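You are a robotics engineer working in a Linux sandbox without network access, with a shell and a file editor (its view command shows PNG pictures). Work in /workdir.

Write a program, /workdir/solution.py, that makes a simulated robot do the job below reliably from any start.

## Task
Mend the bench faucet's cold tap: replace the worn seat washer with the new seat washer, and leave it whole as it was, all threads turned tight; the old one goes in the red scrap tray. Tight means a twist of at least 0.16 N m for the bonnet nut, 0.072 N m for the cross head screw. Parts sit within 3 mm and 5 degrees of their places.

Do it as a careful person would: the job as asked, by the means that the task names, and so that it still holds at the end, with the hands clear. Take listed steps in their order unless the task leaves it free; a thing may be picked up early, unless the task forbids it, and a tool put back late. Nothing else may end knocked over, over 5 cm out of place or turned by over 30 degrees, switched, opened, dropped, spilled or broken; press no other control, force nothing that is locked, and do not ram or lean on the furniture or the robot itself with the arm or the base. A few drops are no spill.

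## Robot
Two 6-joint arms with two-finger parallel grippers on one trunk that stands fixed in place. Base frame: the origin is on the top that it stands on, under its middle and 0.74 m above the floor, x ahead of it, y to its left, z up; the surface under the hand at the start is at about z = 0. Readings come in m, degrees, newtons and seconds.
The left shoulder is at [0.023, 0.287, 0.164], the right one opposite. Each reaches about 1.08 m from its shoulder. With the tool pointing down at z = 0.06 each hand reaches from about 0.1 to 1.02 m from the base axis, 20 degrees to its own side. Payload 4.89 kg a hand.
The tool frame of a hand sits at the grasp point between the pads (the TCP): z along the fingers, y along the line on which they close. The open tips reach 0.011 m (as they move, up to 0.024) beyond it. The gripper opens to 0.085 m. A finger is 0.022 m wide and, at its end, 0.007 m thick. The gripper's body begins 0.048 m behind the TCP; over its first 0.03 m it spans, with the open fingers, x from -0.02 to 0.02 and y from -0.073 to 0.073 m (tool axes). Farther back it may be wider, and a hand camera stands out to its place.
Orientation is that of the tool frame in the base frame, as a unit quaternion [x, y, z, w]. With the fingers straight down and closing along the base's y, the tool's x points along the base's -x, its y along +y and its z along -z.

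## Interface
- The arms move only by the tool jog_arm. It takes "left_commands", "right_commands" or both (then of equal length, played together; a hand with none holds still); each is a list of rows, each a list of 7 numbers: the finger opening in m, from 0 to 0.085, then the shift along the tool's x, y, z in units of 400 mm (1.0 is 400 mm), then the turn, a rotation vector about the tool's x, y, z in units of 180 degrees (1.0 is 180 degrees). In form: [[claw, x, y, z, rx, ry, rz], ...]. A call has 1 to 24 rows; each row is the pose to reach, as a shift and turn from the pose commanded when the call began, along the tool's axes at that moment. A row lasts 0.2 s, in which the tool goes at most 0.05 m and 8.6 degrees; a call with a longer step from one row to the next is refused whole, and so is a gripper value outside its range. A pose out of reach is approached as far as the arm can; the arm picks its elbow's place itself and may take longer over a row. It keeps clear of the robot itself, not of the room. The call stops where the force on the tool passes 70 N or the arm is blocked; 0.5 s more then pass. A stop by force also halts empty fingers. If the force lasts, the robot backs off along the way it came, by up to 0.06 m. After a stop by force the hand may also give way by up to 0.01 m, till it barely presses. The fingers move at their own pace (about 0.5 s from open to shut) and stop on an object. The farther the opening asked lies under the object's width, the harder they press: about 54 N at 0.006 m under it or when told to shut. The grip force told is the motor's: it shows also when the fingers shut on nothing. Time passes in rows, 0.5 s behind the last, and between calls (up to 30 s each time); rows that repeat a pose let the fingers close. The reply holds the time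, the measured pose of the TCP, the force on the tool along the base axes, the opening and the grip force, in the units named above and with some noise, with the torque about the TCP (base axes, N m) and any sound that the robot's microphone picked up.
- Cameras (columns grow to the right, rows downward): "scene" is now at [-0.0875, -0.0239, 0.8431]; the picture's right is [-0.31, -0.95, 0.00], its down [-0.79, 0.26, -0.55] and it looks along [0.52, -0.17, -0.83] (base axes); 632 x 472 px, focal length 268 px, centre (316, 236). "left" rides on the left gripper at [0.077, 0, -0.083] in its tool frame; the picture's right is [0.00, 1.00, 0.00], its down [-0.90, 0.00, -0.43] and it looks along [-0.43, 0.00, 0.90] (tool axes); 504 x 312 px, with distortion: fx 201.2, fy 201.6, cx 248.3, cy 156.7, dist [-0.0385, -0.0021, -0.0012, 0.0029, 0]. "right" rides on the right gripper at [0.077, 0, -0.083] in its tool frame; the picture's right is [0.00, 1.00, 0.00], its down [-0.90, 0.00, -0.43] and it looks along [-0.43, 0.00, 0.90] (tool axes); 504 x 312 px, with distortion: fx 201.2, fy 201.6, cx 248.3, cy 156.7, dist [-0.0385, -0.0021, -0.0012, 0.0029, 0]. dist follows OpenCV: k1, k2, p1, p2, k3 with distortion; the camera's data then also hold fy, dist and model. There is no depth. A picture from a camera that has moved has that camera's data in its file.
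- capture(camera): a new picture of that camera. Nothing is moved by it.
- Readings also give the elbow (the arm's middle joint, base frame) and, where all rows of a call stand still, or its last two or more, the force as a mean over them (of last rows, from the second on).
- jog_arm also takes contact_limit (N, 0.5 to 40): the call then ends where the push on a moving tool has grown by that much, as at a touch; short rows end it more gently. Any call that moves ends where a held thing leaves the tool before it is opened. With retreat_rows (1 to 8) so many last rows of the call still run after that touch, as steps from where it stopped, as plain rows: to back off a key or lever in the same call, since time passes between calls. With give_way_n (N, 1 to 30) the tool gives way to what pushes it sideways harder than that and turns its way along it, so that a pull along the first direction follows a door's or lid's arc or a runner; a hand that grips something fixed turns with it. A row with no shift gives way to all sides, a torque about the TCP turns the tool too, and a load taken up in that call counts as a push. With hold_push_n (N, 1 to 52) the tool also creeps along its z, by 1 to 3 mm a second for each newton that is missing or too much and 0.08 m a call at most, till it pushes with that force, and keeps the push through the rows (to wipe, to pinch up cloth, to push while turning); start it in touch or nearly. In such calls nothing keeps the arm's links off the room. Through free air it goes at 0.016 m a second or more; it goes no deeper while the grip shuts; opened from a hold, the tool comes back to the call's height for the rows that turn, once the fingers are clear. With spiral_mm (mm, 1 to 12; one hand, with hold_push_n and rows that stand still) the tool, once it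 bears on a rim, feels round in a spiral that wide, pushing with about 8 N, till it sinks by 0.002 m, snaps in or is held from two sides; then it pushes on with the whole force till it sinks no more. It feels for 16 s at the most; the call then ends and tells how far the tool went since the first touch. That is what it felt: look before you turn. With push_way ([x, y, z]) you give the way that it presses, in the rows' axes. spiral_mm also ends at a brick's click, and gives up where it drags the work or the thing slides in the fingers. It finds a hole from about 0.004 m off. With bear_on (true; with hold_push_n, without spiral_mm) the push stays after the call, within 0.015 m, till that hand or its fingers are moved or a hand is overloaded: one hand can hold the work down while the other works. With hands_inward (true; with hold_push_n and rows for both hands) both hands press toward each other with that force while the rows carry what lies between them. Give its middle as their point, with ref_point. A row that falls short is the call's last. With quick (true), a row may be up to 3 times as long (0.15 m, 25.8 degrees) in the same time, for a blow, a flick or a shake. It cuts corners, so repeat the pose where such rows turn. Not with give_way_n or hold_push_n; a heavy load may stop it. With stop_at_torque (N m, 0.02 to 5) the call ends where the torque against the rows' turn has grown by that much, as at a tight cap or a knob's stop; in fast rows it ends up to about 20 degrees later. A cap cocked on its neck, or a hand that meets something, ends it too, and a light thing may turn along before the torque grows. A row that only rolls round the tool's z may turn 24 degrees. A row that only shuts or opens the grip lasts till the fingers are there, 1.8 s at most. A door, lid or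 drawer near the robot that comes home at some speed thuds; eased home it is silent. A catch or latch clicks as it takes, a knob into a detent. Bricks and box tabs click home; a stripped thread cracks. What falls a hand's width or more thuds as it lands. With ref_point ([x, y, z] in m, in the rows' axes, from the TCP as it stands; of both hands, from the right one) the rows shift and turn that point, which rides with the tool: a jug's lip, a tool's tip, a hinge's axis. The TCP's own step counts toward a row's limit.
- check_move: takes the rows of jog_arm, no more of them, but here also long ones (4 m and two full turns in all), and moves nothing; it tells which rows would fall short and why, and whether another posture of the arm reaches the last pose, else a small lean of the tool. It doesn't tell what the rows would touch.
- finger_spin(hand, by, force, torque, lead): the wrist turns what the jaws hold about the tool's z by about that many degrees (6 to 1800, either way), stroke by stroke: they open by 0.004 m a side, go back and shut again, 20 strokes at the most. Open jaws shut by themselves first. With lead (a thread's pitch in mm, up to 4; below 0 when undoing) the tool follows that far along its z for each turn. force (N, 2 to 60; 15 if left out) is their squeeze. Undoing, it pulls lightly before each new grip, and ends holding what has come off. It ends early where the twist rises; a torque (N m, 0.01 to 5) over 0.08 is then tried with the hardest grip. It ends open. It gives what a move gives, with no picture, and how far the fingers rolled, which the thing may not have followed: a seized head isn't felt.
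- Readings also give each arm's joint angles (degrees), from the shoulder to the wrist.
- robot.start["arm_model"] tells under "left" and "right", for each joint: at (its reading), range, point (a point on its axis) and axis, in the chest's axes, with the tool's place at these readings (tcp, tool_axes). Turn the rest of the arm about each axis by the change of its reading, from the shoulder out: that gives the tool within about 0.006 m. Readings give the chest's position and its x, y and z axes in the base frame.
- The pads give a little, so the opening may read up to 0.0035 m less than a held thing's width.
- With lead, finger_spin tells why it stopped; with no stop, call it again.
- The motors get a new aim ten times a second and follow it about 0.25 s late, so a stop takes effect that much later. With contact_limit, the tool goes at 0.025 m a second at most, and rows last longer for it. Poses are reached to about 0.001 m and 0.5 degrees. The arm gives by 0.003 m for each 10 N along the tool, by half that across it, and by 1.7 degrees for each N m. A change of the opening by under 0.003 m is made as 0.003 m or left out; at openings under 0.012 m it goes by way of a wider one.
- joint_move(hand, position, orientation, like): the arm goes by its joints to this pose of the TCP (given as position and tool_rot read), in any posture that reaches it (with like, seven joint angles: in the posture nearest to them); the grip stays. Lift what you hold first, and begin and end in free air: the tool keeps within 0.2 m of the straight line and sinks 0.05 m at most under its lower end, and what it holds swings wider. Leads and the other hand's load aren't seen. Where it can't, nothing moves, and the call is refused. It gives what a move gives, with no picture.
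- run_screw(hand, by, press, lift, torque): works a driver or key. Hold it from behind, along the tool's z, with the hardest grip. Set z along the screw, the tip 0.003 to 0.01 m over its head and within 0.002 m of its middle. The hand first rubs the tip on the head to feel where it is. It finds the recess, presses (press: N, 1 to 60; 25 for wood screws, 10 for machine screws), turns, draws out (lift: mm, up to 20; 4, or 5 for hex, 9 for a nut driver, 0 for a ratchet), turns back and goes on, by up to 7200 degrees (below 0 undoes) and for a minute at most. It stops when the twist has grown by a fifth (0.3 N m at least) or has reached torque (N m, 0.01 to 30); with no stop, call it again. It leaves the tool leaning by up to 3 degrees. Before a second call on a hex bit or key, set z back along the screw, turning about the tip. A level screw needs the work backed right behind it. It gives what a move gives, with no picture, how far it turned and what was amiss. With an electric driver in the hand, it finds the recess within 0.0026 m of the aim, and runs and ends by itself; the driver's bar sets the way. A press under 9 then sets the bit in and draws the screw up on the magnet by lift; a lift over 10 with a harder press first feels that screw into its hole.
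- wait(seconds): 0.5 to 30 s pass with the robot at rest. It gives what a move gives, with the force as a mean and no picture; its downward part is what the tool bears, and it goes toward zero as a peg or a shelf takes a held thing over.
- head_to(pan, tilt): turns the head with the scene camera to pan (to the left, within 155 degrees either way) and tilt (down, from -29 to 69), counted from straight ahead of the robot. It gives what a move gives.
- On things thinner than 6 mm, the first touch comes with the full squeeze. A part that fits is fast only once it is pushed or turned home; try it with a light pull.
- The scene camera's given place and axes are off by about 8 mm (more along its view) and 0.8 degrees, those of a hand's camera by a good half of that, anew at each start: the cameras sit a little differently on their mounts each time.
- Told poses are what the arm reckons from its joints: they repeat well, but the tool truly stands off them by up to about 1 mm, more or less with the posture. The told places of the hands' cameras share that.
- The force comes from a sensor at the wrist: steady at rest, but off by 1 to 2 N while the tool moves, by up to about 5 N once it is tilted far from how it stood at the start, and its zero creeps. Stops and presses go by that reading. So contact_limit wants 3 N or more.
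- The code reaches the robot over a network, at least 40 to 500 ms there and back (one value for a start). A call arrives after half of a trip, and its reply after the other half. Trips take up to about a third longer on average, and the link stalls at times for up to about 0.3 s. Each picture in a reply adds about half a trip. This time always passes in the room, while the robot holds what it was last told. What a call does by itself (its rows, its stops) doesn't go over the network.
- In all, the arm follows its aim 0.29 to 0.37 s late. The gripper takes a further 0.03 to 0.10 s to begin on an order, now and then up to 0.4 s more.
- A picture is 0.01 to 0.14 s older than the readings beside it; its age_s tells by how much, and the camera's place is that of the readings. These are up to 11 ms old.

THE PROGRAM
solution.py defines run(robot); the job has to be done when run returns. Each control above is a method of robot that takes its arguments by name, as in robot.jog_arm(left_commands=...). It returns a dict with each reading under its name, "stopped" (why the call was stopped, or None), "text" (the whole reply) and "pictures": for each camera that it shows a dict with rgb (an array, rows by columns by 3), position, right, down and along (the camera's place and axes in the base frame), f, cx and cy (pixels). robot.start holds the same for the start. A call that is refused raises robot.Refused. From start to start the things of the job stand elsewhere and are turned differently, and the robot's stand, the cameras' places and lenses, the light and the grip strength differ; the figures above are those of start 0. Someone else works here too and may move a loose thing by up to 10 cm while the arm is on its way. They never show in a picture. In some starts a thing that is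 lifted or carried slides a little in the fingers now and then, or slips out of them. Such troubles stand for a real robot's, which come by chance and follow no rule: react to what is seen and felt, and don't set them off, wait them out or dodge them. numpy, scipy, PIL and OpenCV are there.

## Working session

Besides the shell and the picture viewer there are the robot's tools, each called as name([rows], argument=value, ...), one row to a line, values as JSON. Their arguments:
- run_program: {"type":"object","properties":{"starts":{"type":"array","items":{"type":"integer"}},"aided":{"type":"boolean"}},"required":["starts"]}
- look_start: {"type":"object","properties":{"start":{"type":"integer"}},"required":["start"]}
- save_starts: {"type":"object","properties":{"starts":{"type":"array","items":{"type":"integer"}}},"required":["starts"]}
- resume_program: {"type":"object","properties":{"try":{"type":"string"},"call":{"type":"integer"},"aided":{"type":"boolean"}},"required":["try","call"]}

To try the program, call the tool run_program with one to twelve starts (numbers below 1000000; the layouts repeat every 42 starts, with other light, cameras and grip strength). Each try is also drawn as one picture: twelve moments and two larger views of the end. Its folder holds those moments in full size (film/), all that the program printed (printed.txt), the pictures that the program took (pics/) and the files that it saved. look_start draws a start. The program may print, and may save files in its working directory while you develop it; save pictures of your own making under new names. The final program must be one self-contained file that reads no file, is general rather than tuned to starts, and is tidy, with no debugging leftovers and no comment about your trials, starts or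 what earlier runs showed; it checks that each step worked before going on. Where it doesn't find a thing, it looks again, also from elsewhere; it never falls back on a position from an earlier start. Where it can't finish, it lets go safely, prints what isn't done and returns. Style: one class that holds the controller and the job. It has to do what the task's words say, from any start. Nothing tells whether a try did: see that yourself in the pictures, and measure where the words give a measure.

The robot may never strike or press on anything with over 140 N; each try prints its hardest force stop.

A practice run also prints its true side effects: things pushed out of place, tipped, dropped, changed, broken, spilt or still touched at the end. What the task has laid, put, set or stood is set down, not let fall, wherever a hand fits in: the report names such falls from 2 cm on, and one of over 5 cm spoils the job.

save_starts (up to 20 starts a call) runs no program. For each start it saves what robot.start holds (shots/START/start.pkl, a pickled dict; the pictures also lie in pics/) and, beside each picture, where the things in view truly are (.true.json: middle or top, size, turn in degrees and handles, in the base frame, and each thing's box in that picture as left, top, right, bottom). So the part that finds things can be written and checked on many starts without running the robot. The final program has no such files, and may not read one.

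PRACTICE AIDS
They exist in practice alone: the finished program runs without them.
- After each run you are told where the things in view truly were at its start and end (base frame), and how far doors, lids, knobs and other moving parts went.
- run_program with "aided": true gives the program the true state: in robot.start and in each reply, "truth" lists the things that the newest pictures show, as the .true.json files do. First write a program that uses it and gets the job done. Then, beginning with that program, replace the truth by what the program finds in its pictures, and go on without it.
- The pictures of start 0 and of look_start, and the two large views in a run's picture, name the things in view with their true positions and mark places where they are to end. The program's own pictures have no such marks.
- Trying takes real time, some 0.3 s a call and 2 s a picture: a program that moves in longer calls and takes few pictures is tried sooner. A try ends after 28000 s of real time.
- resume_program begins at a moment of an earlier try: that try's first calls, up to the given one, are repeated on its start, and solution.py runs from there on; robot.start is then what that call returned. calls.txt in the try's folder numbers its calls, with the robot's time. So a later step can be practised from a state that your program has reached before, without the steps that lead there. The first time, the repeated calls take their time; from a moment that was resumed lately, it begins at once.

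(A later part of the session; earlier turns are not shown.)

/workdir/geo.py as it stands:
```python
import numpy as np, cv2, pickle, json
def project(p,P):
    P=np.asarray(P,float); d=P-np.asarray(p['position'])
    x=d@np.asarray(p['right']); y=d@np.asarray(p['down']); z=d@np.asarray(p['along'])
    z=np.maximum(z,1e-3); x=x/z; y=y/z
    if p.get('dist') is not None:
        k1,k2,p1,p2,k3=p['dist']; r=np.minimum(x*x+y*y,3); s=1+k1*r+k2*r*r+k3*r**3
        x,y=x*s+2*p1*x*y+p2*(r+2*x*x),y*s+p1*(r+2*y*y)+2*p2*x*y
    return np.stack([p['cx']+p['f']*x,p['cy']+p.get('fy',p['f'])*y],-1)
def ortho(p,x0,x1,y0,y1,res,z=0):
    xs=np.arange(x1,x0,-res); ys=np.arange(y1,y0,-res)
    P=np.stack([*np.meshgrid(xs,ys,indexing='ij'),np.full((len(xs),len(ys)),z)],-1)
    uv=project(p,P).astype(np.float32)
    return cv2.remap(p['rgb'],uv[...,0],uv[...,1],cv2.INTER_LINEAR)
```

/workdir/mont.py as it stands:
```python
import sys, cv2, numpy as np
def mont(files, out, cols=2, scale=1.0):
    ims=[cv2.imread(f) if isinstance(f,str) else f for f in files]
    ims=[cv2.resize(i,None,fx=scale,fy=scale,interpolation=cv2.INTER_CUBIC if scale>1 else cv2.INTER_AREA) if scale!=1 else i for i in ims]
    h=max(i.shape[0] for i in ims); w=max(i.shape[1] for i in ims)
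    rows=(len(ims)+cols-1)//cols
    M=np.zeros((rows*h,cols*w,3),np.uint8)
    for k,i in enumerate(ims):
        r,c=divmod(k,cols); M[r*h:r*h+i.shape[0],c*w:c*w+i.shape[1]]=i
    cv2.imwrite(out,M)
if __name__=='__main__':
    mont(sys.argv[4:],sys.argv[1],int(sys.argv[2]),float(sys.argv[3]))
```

run_program(starts=[36,37,38,39,40,41], aided=true)

```text
start 36: the program ran to its end; ended at 5 s after 5 calls; force stops 0; side effects: none; picture: runs/027_start36/film.png
truly, at the start (base frame, m): bench faucet middle [0.291, 0.151, 0.077], turned -63.0 degrees; fluted cold handle middle [0.34, 0.119, 0.116], turned -63.0 degrees; blue button cap middle [0.34, 0.119, 0.144], turned -63.0 degrees; scrap top [0.317, -0.157, 0.004], turned -121.0 degrees; short cross screwdriver middle [0.415, 0.443, 0.086], turned -92.0 degrees; faucet leaflet middle [0.623, 0.128, 0.133], turned -90.0 degrees; red scrap tray middle [0.317, -0.157, 0.011], turned -121.0 degrees; faucet parts board middle [0.354, 0.464, 0.03], turned -92.0 degrees
truly, at the end (base frame, m): bench faucet middle [0.291, 0.151, 0.077], turned -63.0 degrees; new seat washer middle [0.236, 0.359, 0.015], turned 26.0 degrees; fluted cold handle middle [0.34, 0.119, 0.116], turned -63.0 degrees; blue button cap middle [0.34, 0.119, 0.144], turned -63.0 degrees; scrap top [0.317, -0.157, 0.004], turned -121.0 degrees; short cross screwdriver middle [0.415, 0.443, 0.086], turned -92.0 degrees; red scrap tray middle [0.317, -0.157, 0.011], turned -121.0 degrees; red shop towel middle [0.323, -0.424, 0.018], its own corners [[0.279, -0.415, 0.001], [0.243, -0.482, 0.015], [0.361, -0.573, 0.003], [0.341, -0.297, 0.001]], 33% lying open; faucet leaflet middle [0.623, 0.128, 0.133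], turned -90.0 degrees; faucet parts board middle [0.354, 0.464, 0.03], turned -92.0 degrees

start 37: the program ran to its end; ended at 6 s after 5 calls; force stops 0; side effects: none; picture: runs/027_start37/film.png
truly, at the start (base frame, m): bench faucet middle [0.377, -0.075, 0.077], turned -95.0 degrees; fluted cold handle middle [0.401, -0.128, 0.116], turned -95.0 degrees; blue button cap middle [0.401, -0.128, 0.144], turned -95.0 degrees; scrap top [0.294, -0.309, 0.004], turned -55.0 degrees; faucet leaflet middle [0.622, -0.044, 0.133], turned -91.0 degrees; red shop towel middle [0.323, -0.624, 0.018], its own corners [[0.279, -0.615, 0.001], [0.243, -0.682, 0.015], [0.362, -0.772, 0.003], [0.341, -0.497, 0.001]], 33% lying open; red scrap tray middle [0.294, -0.309, 0.011], turned -55.0 degrees; short cross screwdriver middle [0.341, 0.22, 0.086], turned -96.0 degrees
truly, at the end (base frame, m): bench faucet middle [0.377, -0.075, 0.077], turned -95.0 degrees; new seat washer middle [0.198, 0.277, 0.015], turned -108.0 degrees; fluted cold handle middle [0.401, -0.128, 0.116], turned -95.0 degrees; blue button cap middle [0.401, -0.128, 0.144], turned -95.0 degrees; scrap top [0.294, -0.309, 0.004], turned -55.0 degrees; short cross screwdriver middle [0.341, 0.22, 0.086], turned -96.0 degrees; faucet parts board middle [0.282, 0.245, 0.03], turned -96.0 degrees; red scrap tray middle [0.294, -0.309, 0.011], turned -55.0 degrees

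start 38: the program ran to its end; ended at 7 s after 5 calls; force stops 0; side effects: none; picture: runs/027_start38/film.png
truly, at the start (base frame, m): bench faucet middle [0.27, -0.017, 0.077], turned -86.0 degrees; fluted cold handle middle [0.302, -0.066, 0.116], turned -86.0 degrees; blue button cap middle [0.302, -0.066, 0.144], turned -86.0 degrees; scrap top [0.281, -0.254, 0.004], turned -105.0 degrees; faucet leaflet middle [0.575, -0.01, 0.133], turned -90.0 degrees; short cross screwdriver middle [0.361, 0.291, 0.086], turned -90.0 degrees
truly, at the end (base frame, m): bench faucet middle [0.27, -0.017, 0.077], turned -86.0 degrees; new seat washer middle [0.136, 0.2, 0.006], turned -126.0 degrees; fluted cold handle middle [0.302, -0.066, 0.116], turned -86.0 degrees; blue button cap middle [0.302, -0.066, 0.144], turned -86.0 degrees; scrap top [0.281, -0.254, 0.004], turned -105.0 degrees; short cross screwdriver middle [0.361, 0.291, 0.086], turned -90.0 degrees; red scrap tray middle [0.281, -0.254, 0.011], turned -105.0 degrees; faucet parts board middle [0.3, 0.31, 0.03], turned -90.0 degrees

start 39: the program ran to its end; ended at 3 s after 5 calls; force stops 0; side effects: none; picture: runs/027_start39/film.png
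truly, at the start (base frame, m): bench faucet middle [0.355, 0.151, 0.077], turned -65.0 degrees; fluted cold handle middle [0.402, 0.117, 0.116], turned -65.0 degrees; blue button cap middle [0.402, 0.117, 0.144], turned -65.0 degrees; scrap top [0.297, -0.121, 0.004], turned -77.0 degrees; short cross screwdriver middle [0.371, 0.442, 0.086], turned -84.0 degrees; faucet leaflet middle [0.623, 0.097, 0.133], turned -91.0 degrees; faucet parts board middle [0.308, 0.455, 0.03], turned -84.0 degrees; red scrap tray middle [0.297, -0.121, 0.011], turned -77.0 degrees
truly, at the end (base frame, m): bench faucet middle [0.355, 0.151, 0.077], turned -65.0 degrees; new seat washer middle [0.224, 0.338, 0.015], turned 121.0 degrees; fluted cold handle middle [0.402, 0.117, 0.116], turned -65.0 degrees; blue button cap middle [0.402, 0.117, 0.144], turned -65.0 degrees; scrap top [0.297, -0.121, 0.004], turned -77.0 degrees; short cross screwdriver middle [0.371, 0.442, 0.086], turned -84.0 degrees; red scrap tray middle [0.297, -0.121, 0.011], turned -77.0 degrees; red shop towel middle [0.323, -0.424, 0.018], its own corners [[0.279, -0.415, 0.001], [0.243, -0.482, 0.015], [0.362, -0.572, 0.003], [0.341, -0.297, 0.001]], 33% lying open; faucet parts board middle [0.308, 0.455, 0.03], turned -84.0 degrees; faucet leaflet middle [0.623, 0.097, 0.133], turned -91.0 degrees

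start 40: the program ran to its end; ended at 5 s after 5 calls; force stops 0; side effects: none; picture: runs/027_start40/film.png
truly, at the start (base frame, m): bench faucet middle [0.243, 0.011, 0.077], turned -79.0 degrees; new seat washer middle [0.186, 0.277, 0.015], turned -30.0 degrees; fluted cold handle middle [0.281, -0.033, 0.116], turned -79.0 degrees; blue button cap middle [0.281, -0.033, 0.144], turned -79.0 degrees; scrap top [0.299, -0.283, 0.004], turned -104.0 degrees; red scrap tray middle [0.299, -0.283, 0.011], turned -104.0 degrees; short cross screwdriver middle [0.376, 0.343, 0.086], turned -84.0 degrees; faucet leaflet middle [0.623, 0.012, 0.133], turned -88.0 degrees; red shop towel middle [0.323, -0.524, 0.018], its own corners [[0.279, -0.515, 0.001], [0.243, -0.582, 0.015], [0.362, -0.672, 0.003], [0.341, -0.397, 0.001]], 33% lying open
truly, at the end (base frame, m): bench faucet middle [0.243, 0.011, 0.077], turned -79.0 degrees; new seat washer middle [0.186, 0.277, 0.015], turned -30.0 degrees; fluted cold handle middle [0.281, -0.033, 0.116], turned -79.0 degrees; blue button cap middle [0.281, -0.033, 0.144], turned -79.0 degrees; scrap top [0.299, -0.283, 0.004], turned -104.0 degrees; short cross screwdriver middle [0.376, 0.343, 0.086], turned -84.0 degrees; red scrap tray middle [0.299, -0.283, 0.011], turned -104.0 degrees; faucet parts board middle [0.313, 0.356, 0.03], turned -84.0 degrees

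start 41: the program ran to its end; ended at 5 s after 5 calls; force stops 0; side effects: none; picture: runs/027_start41/film.png
truly, at the start (base frame, m): bench faucet middle [0.241, -0.141, 0.077], turned -120.0 degrees; new seat washer middle [0.196, 0.187, 0.015], turned 13.0 degrees; fluted cold handle middle [0.241, -0.2, 0.116], turned -120.0 degrees; blue button cap middle [0.241, -0.2, 0.144], turned -120.0 degrees; scrap top [0.318, -0.473, 0.004], turned -104.0 degrees; short cross screwdriver middle [0.384, 0.158, 0.086], turned -98.0 degrees; faucet leaflet middle [0.617, -0.17, 0.133], turned -94.0 degrees; red shop towel middle [0.323, -0.724, 0.018], its own corners [[0.279, -0.715, 0.001], [0.244, -0.782, 0.015], [0.362, -0.872, 0.003], [0.341, -0.597, 0.001]], 33% lying open; red scrap tray middle [0.318, -0.473, 0.011], turned -104.0 degrees
truly, at the end (base frame, m): bench faucet middle [0.241, -0.141, 0.077], turned -120.0 degrees; new seat washer middle [0.196, 0.187, 0.015], turned 13.0 degrees; fluted cold handle middle [0.241, -0.2, 0.116], turned -120.0 degrees; blue button cap middle [0.241, -0.2, 0.144], turned -120.0 degrees; scrap top [0.318, -0.473, 0.004], turned -104.0 degrees; short cross screwdriver middle [0.384, 0.158, 0.086], turned -98.0 degrees; faucet parts board middle [0.326, 0.185, 0.03], turned -98.0 degrees; faucet leaflet middle [0.617, -0.17, 0.133], turned -94.0 degrees
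```

```bash
cd /workdir && python - <<'E'
import glob,pickle,numpy as np,os
L={}
for s in range(42):
    d=[g for g in glob.glob(f'runs/02[4-7]_start{s}')][0]
    T=pickle.load(open(d+'/x_truth.pkl','rb')); T['dir']=d; L[s]=T
    w=T.get('new seat washer'); b=T.get('faucet parts board'); t=T.get('red shop towel')
    print(s,'W',w and (w['centre'],w['tilt'],w['yaw']),'rL %.3f'%np.hypot(w['centre'][0]-.06,w['centre'][1]-.42) if w else '','B',b and b['centre'][:2],'tray',T['scrap']['top'][:2],'towel',t and t['centre'][:2])
pickle.dump(L,open('layouts.pkl','wb'))
E
```

```text
0 W ([0.196, 0.218, 0.007], 90, 3.0) rL 0.244 B [0.327, 0.357] tray [0.316, -0.243] towel None
1 W ([0.237, 0.138, 0.015], 0, -81.0) rL 0.333 B [0.337, 0.235] tray [0.302, -0.315] towel [0.323, -0.624]
2 W ([0.272, 0.081, 0.006], 0, -123.0) rL 0.400 B [0.294, 0.239] tray [0.329, -0.403] towel [0.323, -0.674]
3 W ([0.089, 0.104, 0.006], 0, -39.0) rL 0.317 B [0.259, 0.157] tray [0.213, -0.446] towel None
4 W ([0.24, 0.387, 0.015], 0, 81.0) rL 0.183 B [0.312, 0.366] tray [0.31, -0.283] towel None
5 W ([0.276, 0.421, 0.015], 0, -169.0) rL 0.216 B [0.387, 0.407] tray [0.34, -0.205] towel None
6 W ([0.231, 0.325, 0.006], 0, 6.0) rL 0.196 B [0.362, 0.487] tray [0.318, -0.134] towel [0.323, -0.424]
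7 W ([0.218, 0.09, 0.015], 0, 100.0) rL 0.366 B [0.294, 0.224] tray [0.339, -0.388] towel [0.323, -0.674]
8 W ([0.201, 0.183, 0.015], 0, 167.0) rL 0.276 B [0.316, 0.285] tray [0.338, -0.338] towel [0.323, -0.624]
9 W ([0.171, 0.141, 0.015], 0, 90.0) rL 0.300 B [0.257, 0.233] tray [0.259, -0.427] towel None
10 W ([0.205, 0.394, 0.015], 0, 97.0) rL 0.147 B [0.304, 0.482] tray [0.306, -0.132] towel [0.323, -0.424]
11 W ([0.086, 0.131, 0.006], 0, 158.0) rL 0.290 B [0.263, 0.154] tray [0.244, -0.456] towel [0.223, -0.724]
12 W ([0.263, 0.387, 0.015], 0, 147.0) rL 0.206 B [0.333, 0.385] tray [0.298, -0.24] towel None
13 W ([0.248, 0.044, 0.006], 0, 90.0) rL 0.420 B [0.346, 0.205] tray [0.325, -0.439] towel [0.323, -0.724]
14 W ([0.222, 0.318, 0.015], 0, 129.0) rL 0.191 B [0.31, 0.267] tray [0.298, -0.352] towel None
15 W ([0.139, 0.242, 0.006], 0, -107.0) rL 0.195 B [0.3, 0.31] tray [0.245, -0.288] towel [0.273, -0.574]
16 W ([0.179, 0.097, 0.015], 0, -9.0) rL 0.344 B [0.302, 0.212] tray [0.287, -0.431] towel None
17 W ([0.211, 0.312, 0.015], 0, 93.0) rL 0.186 B [0.355, 0.336] tray [0.333, -0.288] towel None
18 W ([0.191, 0.057, 0.015], 0, 65.0) rL 0.386 B [0.291, 0.157] tray [0.345, -0.46] towel [0.323, -0.724]
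19 W ([0.193, 0.342, 0.015], 0, -83.0) rL 0.154 B [0.338, 0.439] tray [0.268, -0.202] towel [0.273, -0.474]
20 W ([0.17, 0.052, 0.006], 180, 52.0) rL 0.384 B [0.349, 0.164] tray [0.329, -0.427] towel [0.323, -0.724]
21 W ([0.188, 0.442, 0.015], 0, 172.0) rL 0.130 B None tray [0.253, -0.083] towel [0.273, -0.374]
22 W ([0.214, 0.115, 0.015], 0, -72.0) rL 0.342 B [0.335, 0.192] tray [0.32, -0.429] towel [0.323, -0.674]
23 W ([0.242, 0.41, 0.015], 0, 107.0) rL 0.182 B [0.371, 0.409] tray [0.336, -0.266] towel None
24 W ([0.195, 0.074, 0.007], 90, -12.0) rL 0.371 B [0.338, 0.178] tray [0.304, -0.472] towel [0.323, -0.724]
25 W ([0.221, 0.323, 0.015], 0, 166.0) rL 0.188 B [0.364, 0.392] tray [0.317, -0.202] towel None
26 W ([0.218, 0.237, 0.015], 0, -102.0) rL 0.242 B [0.285, 0.227] tray [0.275, -0.349] towel [0.273, -0.674]
27 W ([0.164, 0.088, 0.015], 0, -88.0) rL 0.348 B [0.304, 0.148] tray [0.299, -0.386] towel [0.273, -0.674]
28 W ([0.188, 0.21, 0.015], 0, 23.0) rL 0.246 B [0.291, 0.181] tray [0.322, -0.485] towel None
29 W ([0.199, 0.305, 0.007], 90, 88.0) rL 0.180 B [0.361, 0.308] tray [0.336, -0.357] towel [0.323, -0.624]
30 W ([0.153, 0.06, 0.015], 0, 43.0) rL 0.372 B [0.258, 0.139] tray [0.3, -0.419] towel None
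31 W ([0.167, 0.34, 0.015], 0, 164.0) rL 0.134 B [0.291, 0.422] tray [0.288, -0.216] towel [0.273, -0.474]
32 W ([0.253, 0.511, 0.015], 0, 131.0) rL 0.213 B None tray [0.323, -0.18] towel [0.323, -0.424]
33 W ([0.25, 0.448, 0.015], 0, -1.0) rL 0.192 B [0.361, 0.501] tray [0.312, -0.186] towel [0.323, -0.424]
34 W ([0.231, 0.205, 0.015], 0, -67.0) rL 0.275 B [0.343, 0.29] tray [0.336, -0.368] towel None
35 W ([0.174, 0.411, 0.006], 180, -152.0) rL 0.114 B [0.359, 0.503] tray [0.303, -0.165] towel [0.323, -0.424]
36 W ([0.236, 0.359, 0.015], 0, 26.0) rL 0.186 B [0.354, 0.464] tray [0.317, -0.157] towel [0.323, -0.424]
37 W ([0.198, 0.277, 0.015], 0, -108.0) rL 0.199 B [0.282, 0.245] tray [0.294, -0.309] towel [0.323, -0.624]
38 W ([0.136, 0.2, 0.006], 0, -126.0) rL 0.233 B [0.3, 0.31] tray [0.281, -0.254] towel None
39 W ([0.224, 0.338, 0.015], 0, 121.0) rL 0.183 B [0.308, 0.455] tray [0.297, -0.121] towel [0.323, -0.424]
40 W ([0.186, 0.277, 0.015], 0, -30.0) rL 0.191 B [0.313, 0.356] tray [0.299, -0.283] towel [0.323, -0.524]
41 W ([0.196, 0.187, 0.015], 0, 13.0) rL 0.270 B [0.326, 0.185] tray [0.318, -0.473] towel [0.323, -0.724]
```

```bash
cd /workdir && python - <<'E'
import pickle,cv2
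from mont import mont
L=pickle.load(open('layouts.pkl','rb'))
ims=[]
for s in (3,21,35,24):
    for n in ('overL','overR'): ims.append(cv2.imread(L[s]['dir']+f'/x_{n}.png')[::-1,::-1])
    ims.append(cv2.resize(cv2.imread(L[s]['dir']+f'/x_overS.png'),(418,312),interpolation=cv2.INTER_AREA))
mont(ims,'v/m.png',3,1)
E
```

```text
(no output)
```

View /workdir/v/m.png

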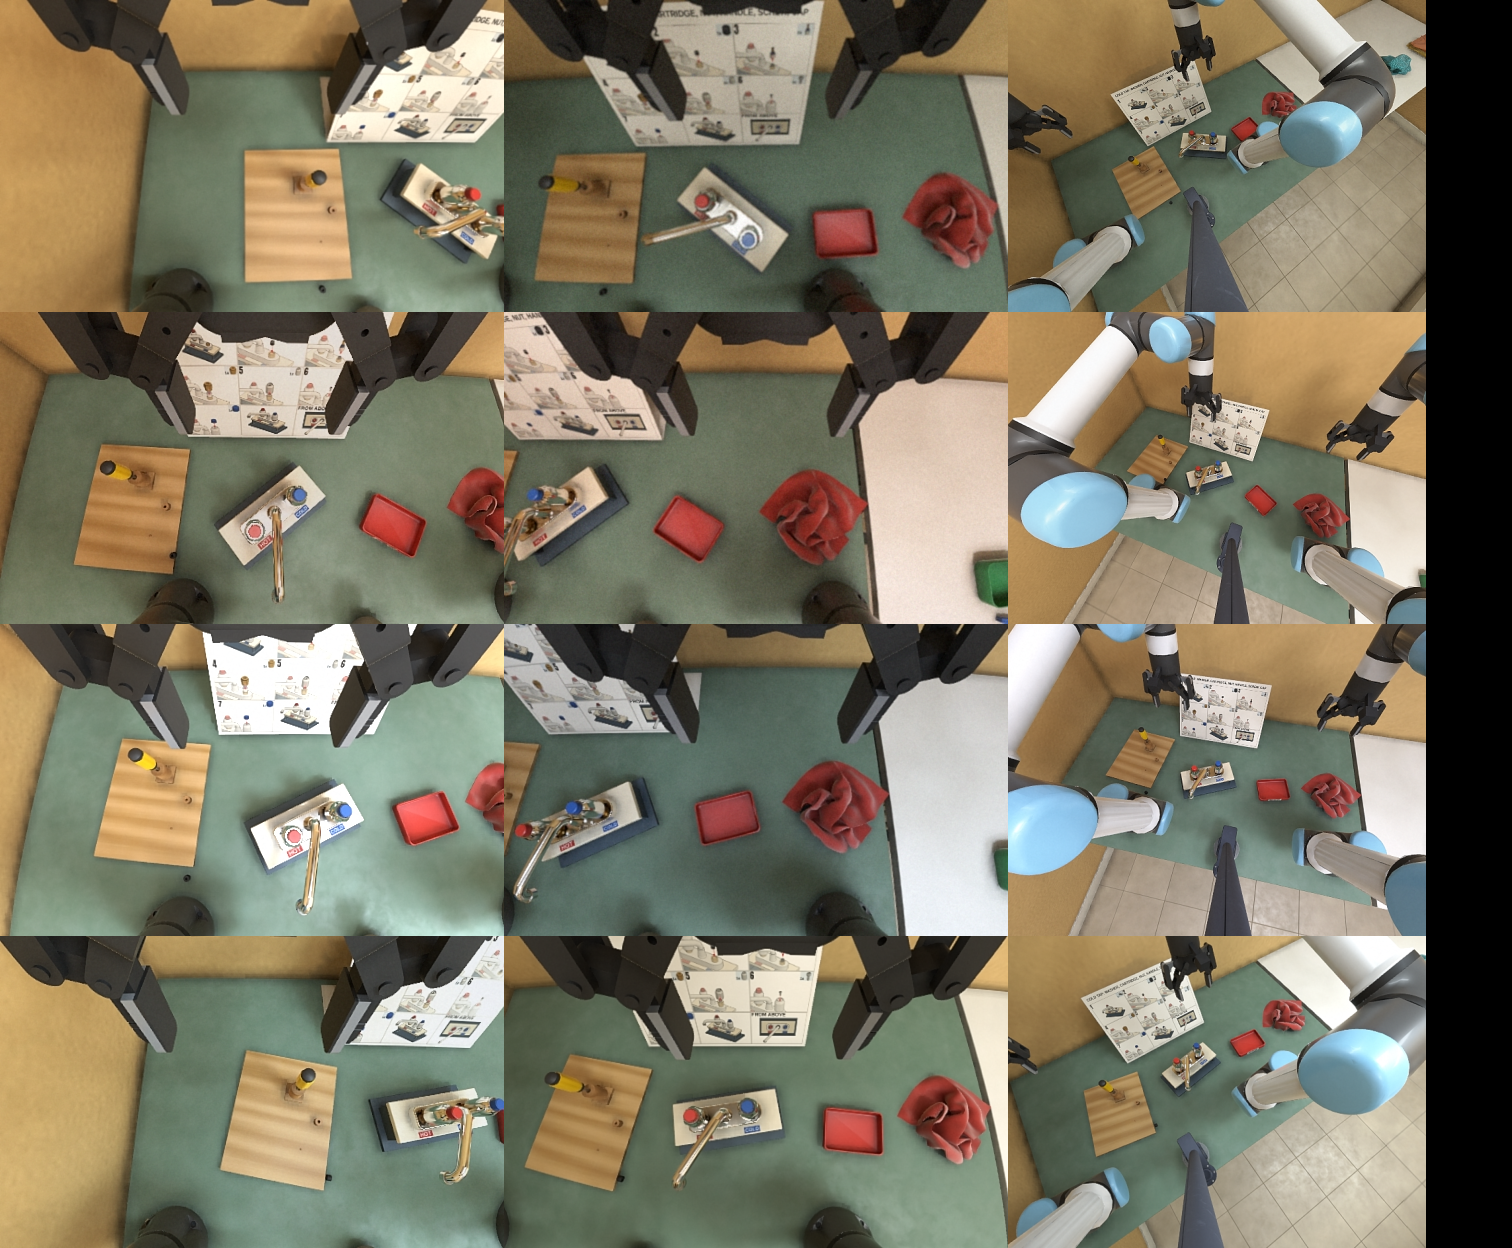

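```bash
cd /workdir && python - <<'E'
import pickle,cv2,numpy as np,collections
from geo import *
L=pickle.load(open('layouts.pkl','rb'))
S=collections.defaultdict(list)
for s in range(42):
    T=L[s]
    for n,h in (('overL','left'),('overR','right')):
        p=pickle.load(open(T['dir']+f'/x_{n}.pkl','rb'))['pictures'][h]; im=p['rgb'].astype(np.float32)
        l=np.log(cv2.GaussianBlur(im,(0,0),1)+4); a=l[...,0]-l[...,1]; b=l[...,2]-l[...,1]
        m=(a<-0.1)&(b<0.12)&(b>-0.45); m[170:]=0
        ma,mb,mv=np.median(a[m]),np.median(b[m]),np.median(l[...,1][m])
        S['mat'].append((ma,mb,mv,m.mean())); S['matspread'].append((*np.percentile(a[m]-ma,[2,98]),*np.percentile(b[m]-mb,[2,98]),*np.percentile(l[...,1][m]-mv,[2,98])))
        def add(name,P,r=3,pick=None):
            u,v=np.round(project(p,np.array(P,float))).astype(int)
            if r<u<503-r and r<v<175:
                w=(slice(v-r,v+r+1),slice(u-r,u+r+1)); A,B,V=a[w].ravel()-ma,b[w].ravel()-mb,l[...,1][w].ravel()-mv
                k=np.argmax(pick(A,B,V)) if pick else len(A)//2
                S[name].append((A[k],B[k],V[k]))
        H=np.array(T['blue button cap']['centre']); y=np.radians(T['bench faucet']['yaw']); al=np.array([np.cos(y),np.sin(y),0])
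        add('blue',H+[0,0,0.004],4,lambda a,b,v:b-a); add('redcap',H-0.102*al+[0,0,0.004],4,lambda a,b,v:a)
        add('deck',H*[1,1,0]+0.055*al+[0,0,0.06])
        add('tray',T['scrap']['top'])
        if 'red shop towel' in T: add('towel',T['red shop towel']['centre'])
        D=np.array(T['short cross screwdriver']['centre']); add('yellow',D+[0,0,0.02],4,lambda a,b,v:-b); add('wood',D*[1,1,0]+[-0.06,0.06,0.009]); add('wood',D*[1,1,0]+[-0.13,0.09,0.009])
        add('washer',T['new seat washer']['centre'],4,lambda a,b,v:-v)
np.set_printoptions(precision=2,suppress=True,linewidth=150)
for k,v in S.items():
    v=np.array(v); print(k,len(v)); print(np.percentile(v,[0,5,50,95,100],axis=0).T)
E
```

```text
mat 84
[[-0.21 -0.19 -0.13 -0.11 -0.1 ]
 [-0.28 -0.2  -0.16 -0.11  0.1 ]
 [ 4.42  4.51  4.72  5.01  5.23]
 [ 0.    0.01  0.27  0.36  0.38]]
matspread 84
[[-0.45 -0.04 -0.02 -0.01 -0.  ]
 [ 0.    0.01  0.03  0.07  0.08]
 [-0.17 -0.08 -0.05 -0.03 -0.  ]
 [ 0.01  0.03  0.07  0.23  0.35]
 [-0.72 -0.6  -0.37 -0.18 -0.02]
 [ 0.01  0.16  0.25  0.35  0.44]]
blue 65
[[-0.38 -0.37 -0.27 -0.09 -0.01]
 [ 0.25  0.45  0.66  0.74  0.76]
 [-0.68 -0.26 -0.09  0.1   0.25]]
redcap 76
[[ 0.68  0.76  1.18  1.33  1.37]
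 [-0.49 -0.17  0.    0.12  0.14]
 [-1.27 -1.13 -0.52 -0.09  0.02]]
deck 84
[[-0.23 -0.03  0.2   0.27  0.37]
 [-0.3  -0.13  0.02  0.29  0.63]
 [-0.89 -0.17  0.54  0.7   0.71]]
tray 72
[[ 0.84  0.9   1.11  1.26  1.29]
 [-0.4  -0.02  0.06  0.11  0.19]
 [-0.76 -0.65 -0.44 -0.24 -0.16]]
yellow 54
[[ 0.33  0.36  0.42  0.47  0.49]
 [-2.15 -2.12 -1.46 -0.67 -0.56]
 [-0.57 -0.09  0.13  0.34  0.39]]
wood 131
[[ 0.24  0.33  0.38  0.45  0.53]
 [-0.75 -0.38 -0.28 -0.15 -0.11]
 [-0.1  -0.05  0.13  0.35  0.38]]
washer 75
[[ 0.02  0.05  0.3   0.45  0.47]
 [-0.5  -0.34 -0.07  0.06  0.08]
 [-1.71 -1.54 -1.1  -0.54  0.04]]
towel 27
[[ 1.13  1.14  1.17  1.21  1.22]
 [-0.06 -0.05 -0.01  0.02  0.07]
 [-1.16 -1.09 -0.89 -0.73 -0.68]]
```

```bash
cd /workdir && python - <<'E'
import pickle,cv2,numpy as np
from geo import *
L=pickle.load(open('layouts.pkl','rb'))
for s in (3,21,35,24,0,1,2):
    for n,h in (('overL','left'),('overR','right'),('overS','scene')):
        p=pickle.load(open(L[s]['dir']+f'/x_{n}.pkl','rb'))['pictures'][h]
        out=[]
        for P in ([0.1,-0.1,0],[0.12,-0.2,0],[0.12,0.0,0],[0.45,0.35,0]):
            u,v=np.round(project(p,np.array(P))).astype(int)
            if 2<u<p['rgb'].shape[1]-3 and 2<v<p['rgb'].shape[0]-3: out.append(p['rgb'][v-2:v+3,u-2:u+3].reshape(-1,3).mean(0).round().astype(int).tolist())
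        print(s,h,p['rgb'].dtype,out)
E
```

```text
3 left uint8 [[142, 160, 137], [123, 138, 114], [139, 156, 133], [102, 114, 90]]
3 right uint8 [[89, 104, 87], [84, 95, 80], [84, 98, 81], [63, 72, 55]]
3 scene uint8 [[91, 107, 88], [84, 97, 79], [85, 97, 83], [63, 73, 57]]
21 left uint8 [[131, 143, 121], [100, 106, 84], [129, 139, 118], [103, 113, 90]]
21 right uint8 [[116, 127, 105], [88, 91, 73], [111, 118, 99], [88, 93, 74]]
21 scene uint8 [[109, 125, 106], [88, 97, 80], [108, 122, 104], [85, 96, 79]]
35 left uint8 [[161, 191, 175], [125, 142, 122], [159, 187, 173], [131, 156, 137]]
35 right uint8 [[93, 115, 107], [72, 84, 74], [87, 106, 97], [70, 81, 71]]
35 scene uint8 [[105, 125, 113], [81, 92, 79], [101, 119, 108], [83, 96, 84]]
24 left uint8 [[126, 153, 138], [111, 135, 118], [123, 148, 131], [100, 120, 101]]
24 right uint8 [[99, 116, 94], [91, 104, 85], [98, 113, 92], [77, 86, 66]]
24 scene uint8 [[96, 117, 100], [87, 104, 88], [95, 113, 97], [73, 86, 70]]
0 left uint8 [[108, 125, 106], [91, 103, 84], [108, 125, 107], [150, 114, 68]]
0 right uint8 [[81, 94, 79], [69, 79, 65], [76, 89, 75], [123, 91, 55]]
0 scene uint8 [[96, 112, 93], [82, 93, 74], [92, 108, 90], [133, 98, 58]]
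1 left uint8 [[126, 146, 123], [111, 124, 102], [124, 140, 118], [179, 132, 77]]
1 right uint8 [[95, 104, 84], [86, 93, 73], [89, 97, 77], [147, 101, 49]]
1 scene uint8 [[97, 112, 94], [89, 100, 82], [96, 110, 90], [143, 104, 60]]
2 left uint8 [[117, 133, 114], [97, 112, 92], [104, 119, 100], [89, 100, 79]]
2 right uint8 [[108, 120, 97], [94, 102, 81], [95, 103, 82], [85, 91, 69]]
2 scene uint8 [[104, 125, 106], [92, 110, 92], [96, 112, 94], [84, 88, 68]]
```

```bash
cd /workdir && python - <<'E'
import pickle,cv2,numpy as np
from mont import mont
ims=[]
for s in (1,2):
    for n in ('cap0','cap1','cap2','drv0','drv1','w0','w1','w2'):
        t=pickle.load(open(f'runs/023_start{s}/x_{n}.pkl','rb')); im=t['pictures']['left']['rgb']
        l=np.log(cv2.GaussianBlur(im.astype(np.float32),(0,0),1)+4); a=l[...,0]-l[...,1]; b=l[...,2]-l[...,1]; m=(a<-0.07)&(b<0)&(b>-0.35)
        print(s,n,np.round([np.median(a[m]),np.median(b[m]),np.median(l[...,1][m]),m.mean()],3), im[290:300,20:30].mean((0,1)).round())
        ims.append(np.ascontiguousarray(im[30:250,110:390,::-1][::-1,::-1]))
mont(ims,'v/m.png',4,1.35)
E
```

```text
1 cap0 [-0.121 -0.181  4.974  0.375] [242. 195. 125.]
1 cap1 [-0.123 -0.182  4.908  0.389] [213. 171. 107.]
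1 cap2 [-0.124 -0.162  5.002  0.367] [254. 248. 222.]
1 drv0 [-0.11  -0.207  4.743  0.341] [187. 183. 173.]
1 drv1 [-0.11  -0.21   4.729  0.397] [254. 254. 247.]
1 w0 [-0.121 -0.165  4.999  0.362] [197. 178. 150.]
1 w1 [-0.121 -0.157  5.024  0.417] [62. 61. 64.]
1 w2 [-0.12  -0.156  5.022  0.403] [34. 33. 30.]
2 cap0 [-0.127 -0.163  5.024  0.408] [64. 59. 53.]
2 cap1 [-0.129 -0.162  4.888  0.455] [53. 50. 45.]
2 cap2 [-0.133 -0.146  4.938  0.441] [55. 48. 39.]
2 drv0 [-0.12  -0.191  4.83   0.368] [64. 60. 54.]
2 drv1 [-0.118 -0.196  4.848  0.439] [62. 58. 52.]
2 w0 [-0.126 -0.163  4.99   0.424] [44. 36. 25.]
2 w1 [-0.122 -0.154  4.974  0.455] [40. 32. 20.]
2 w2 [-0.12  -0.157  4.928  0.4  ] [36. 31. 21.]
```

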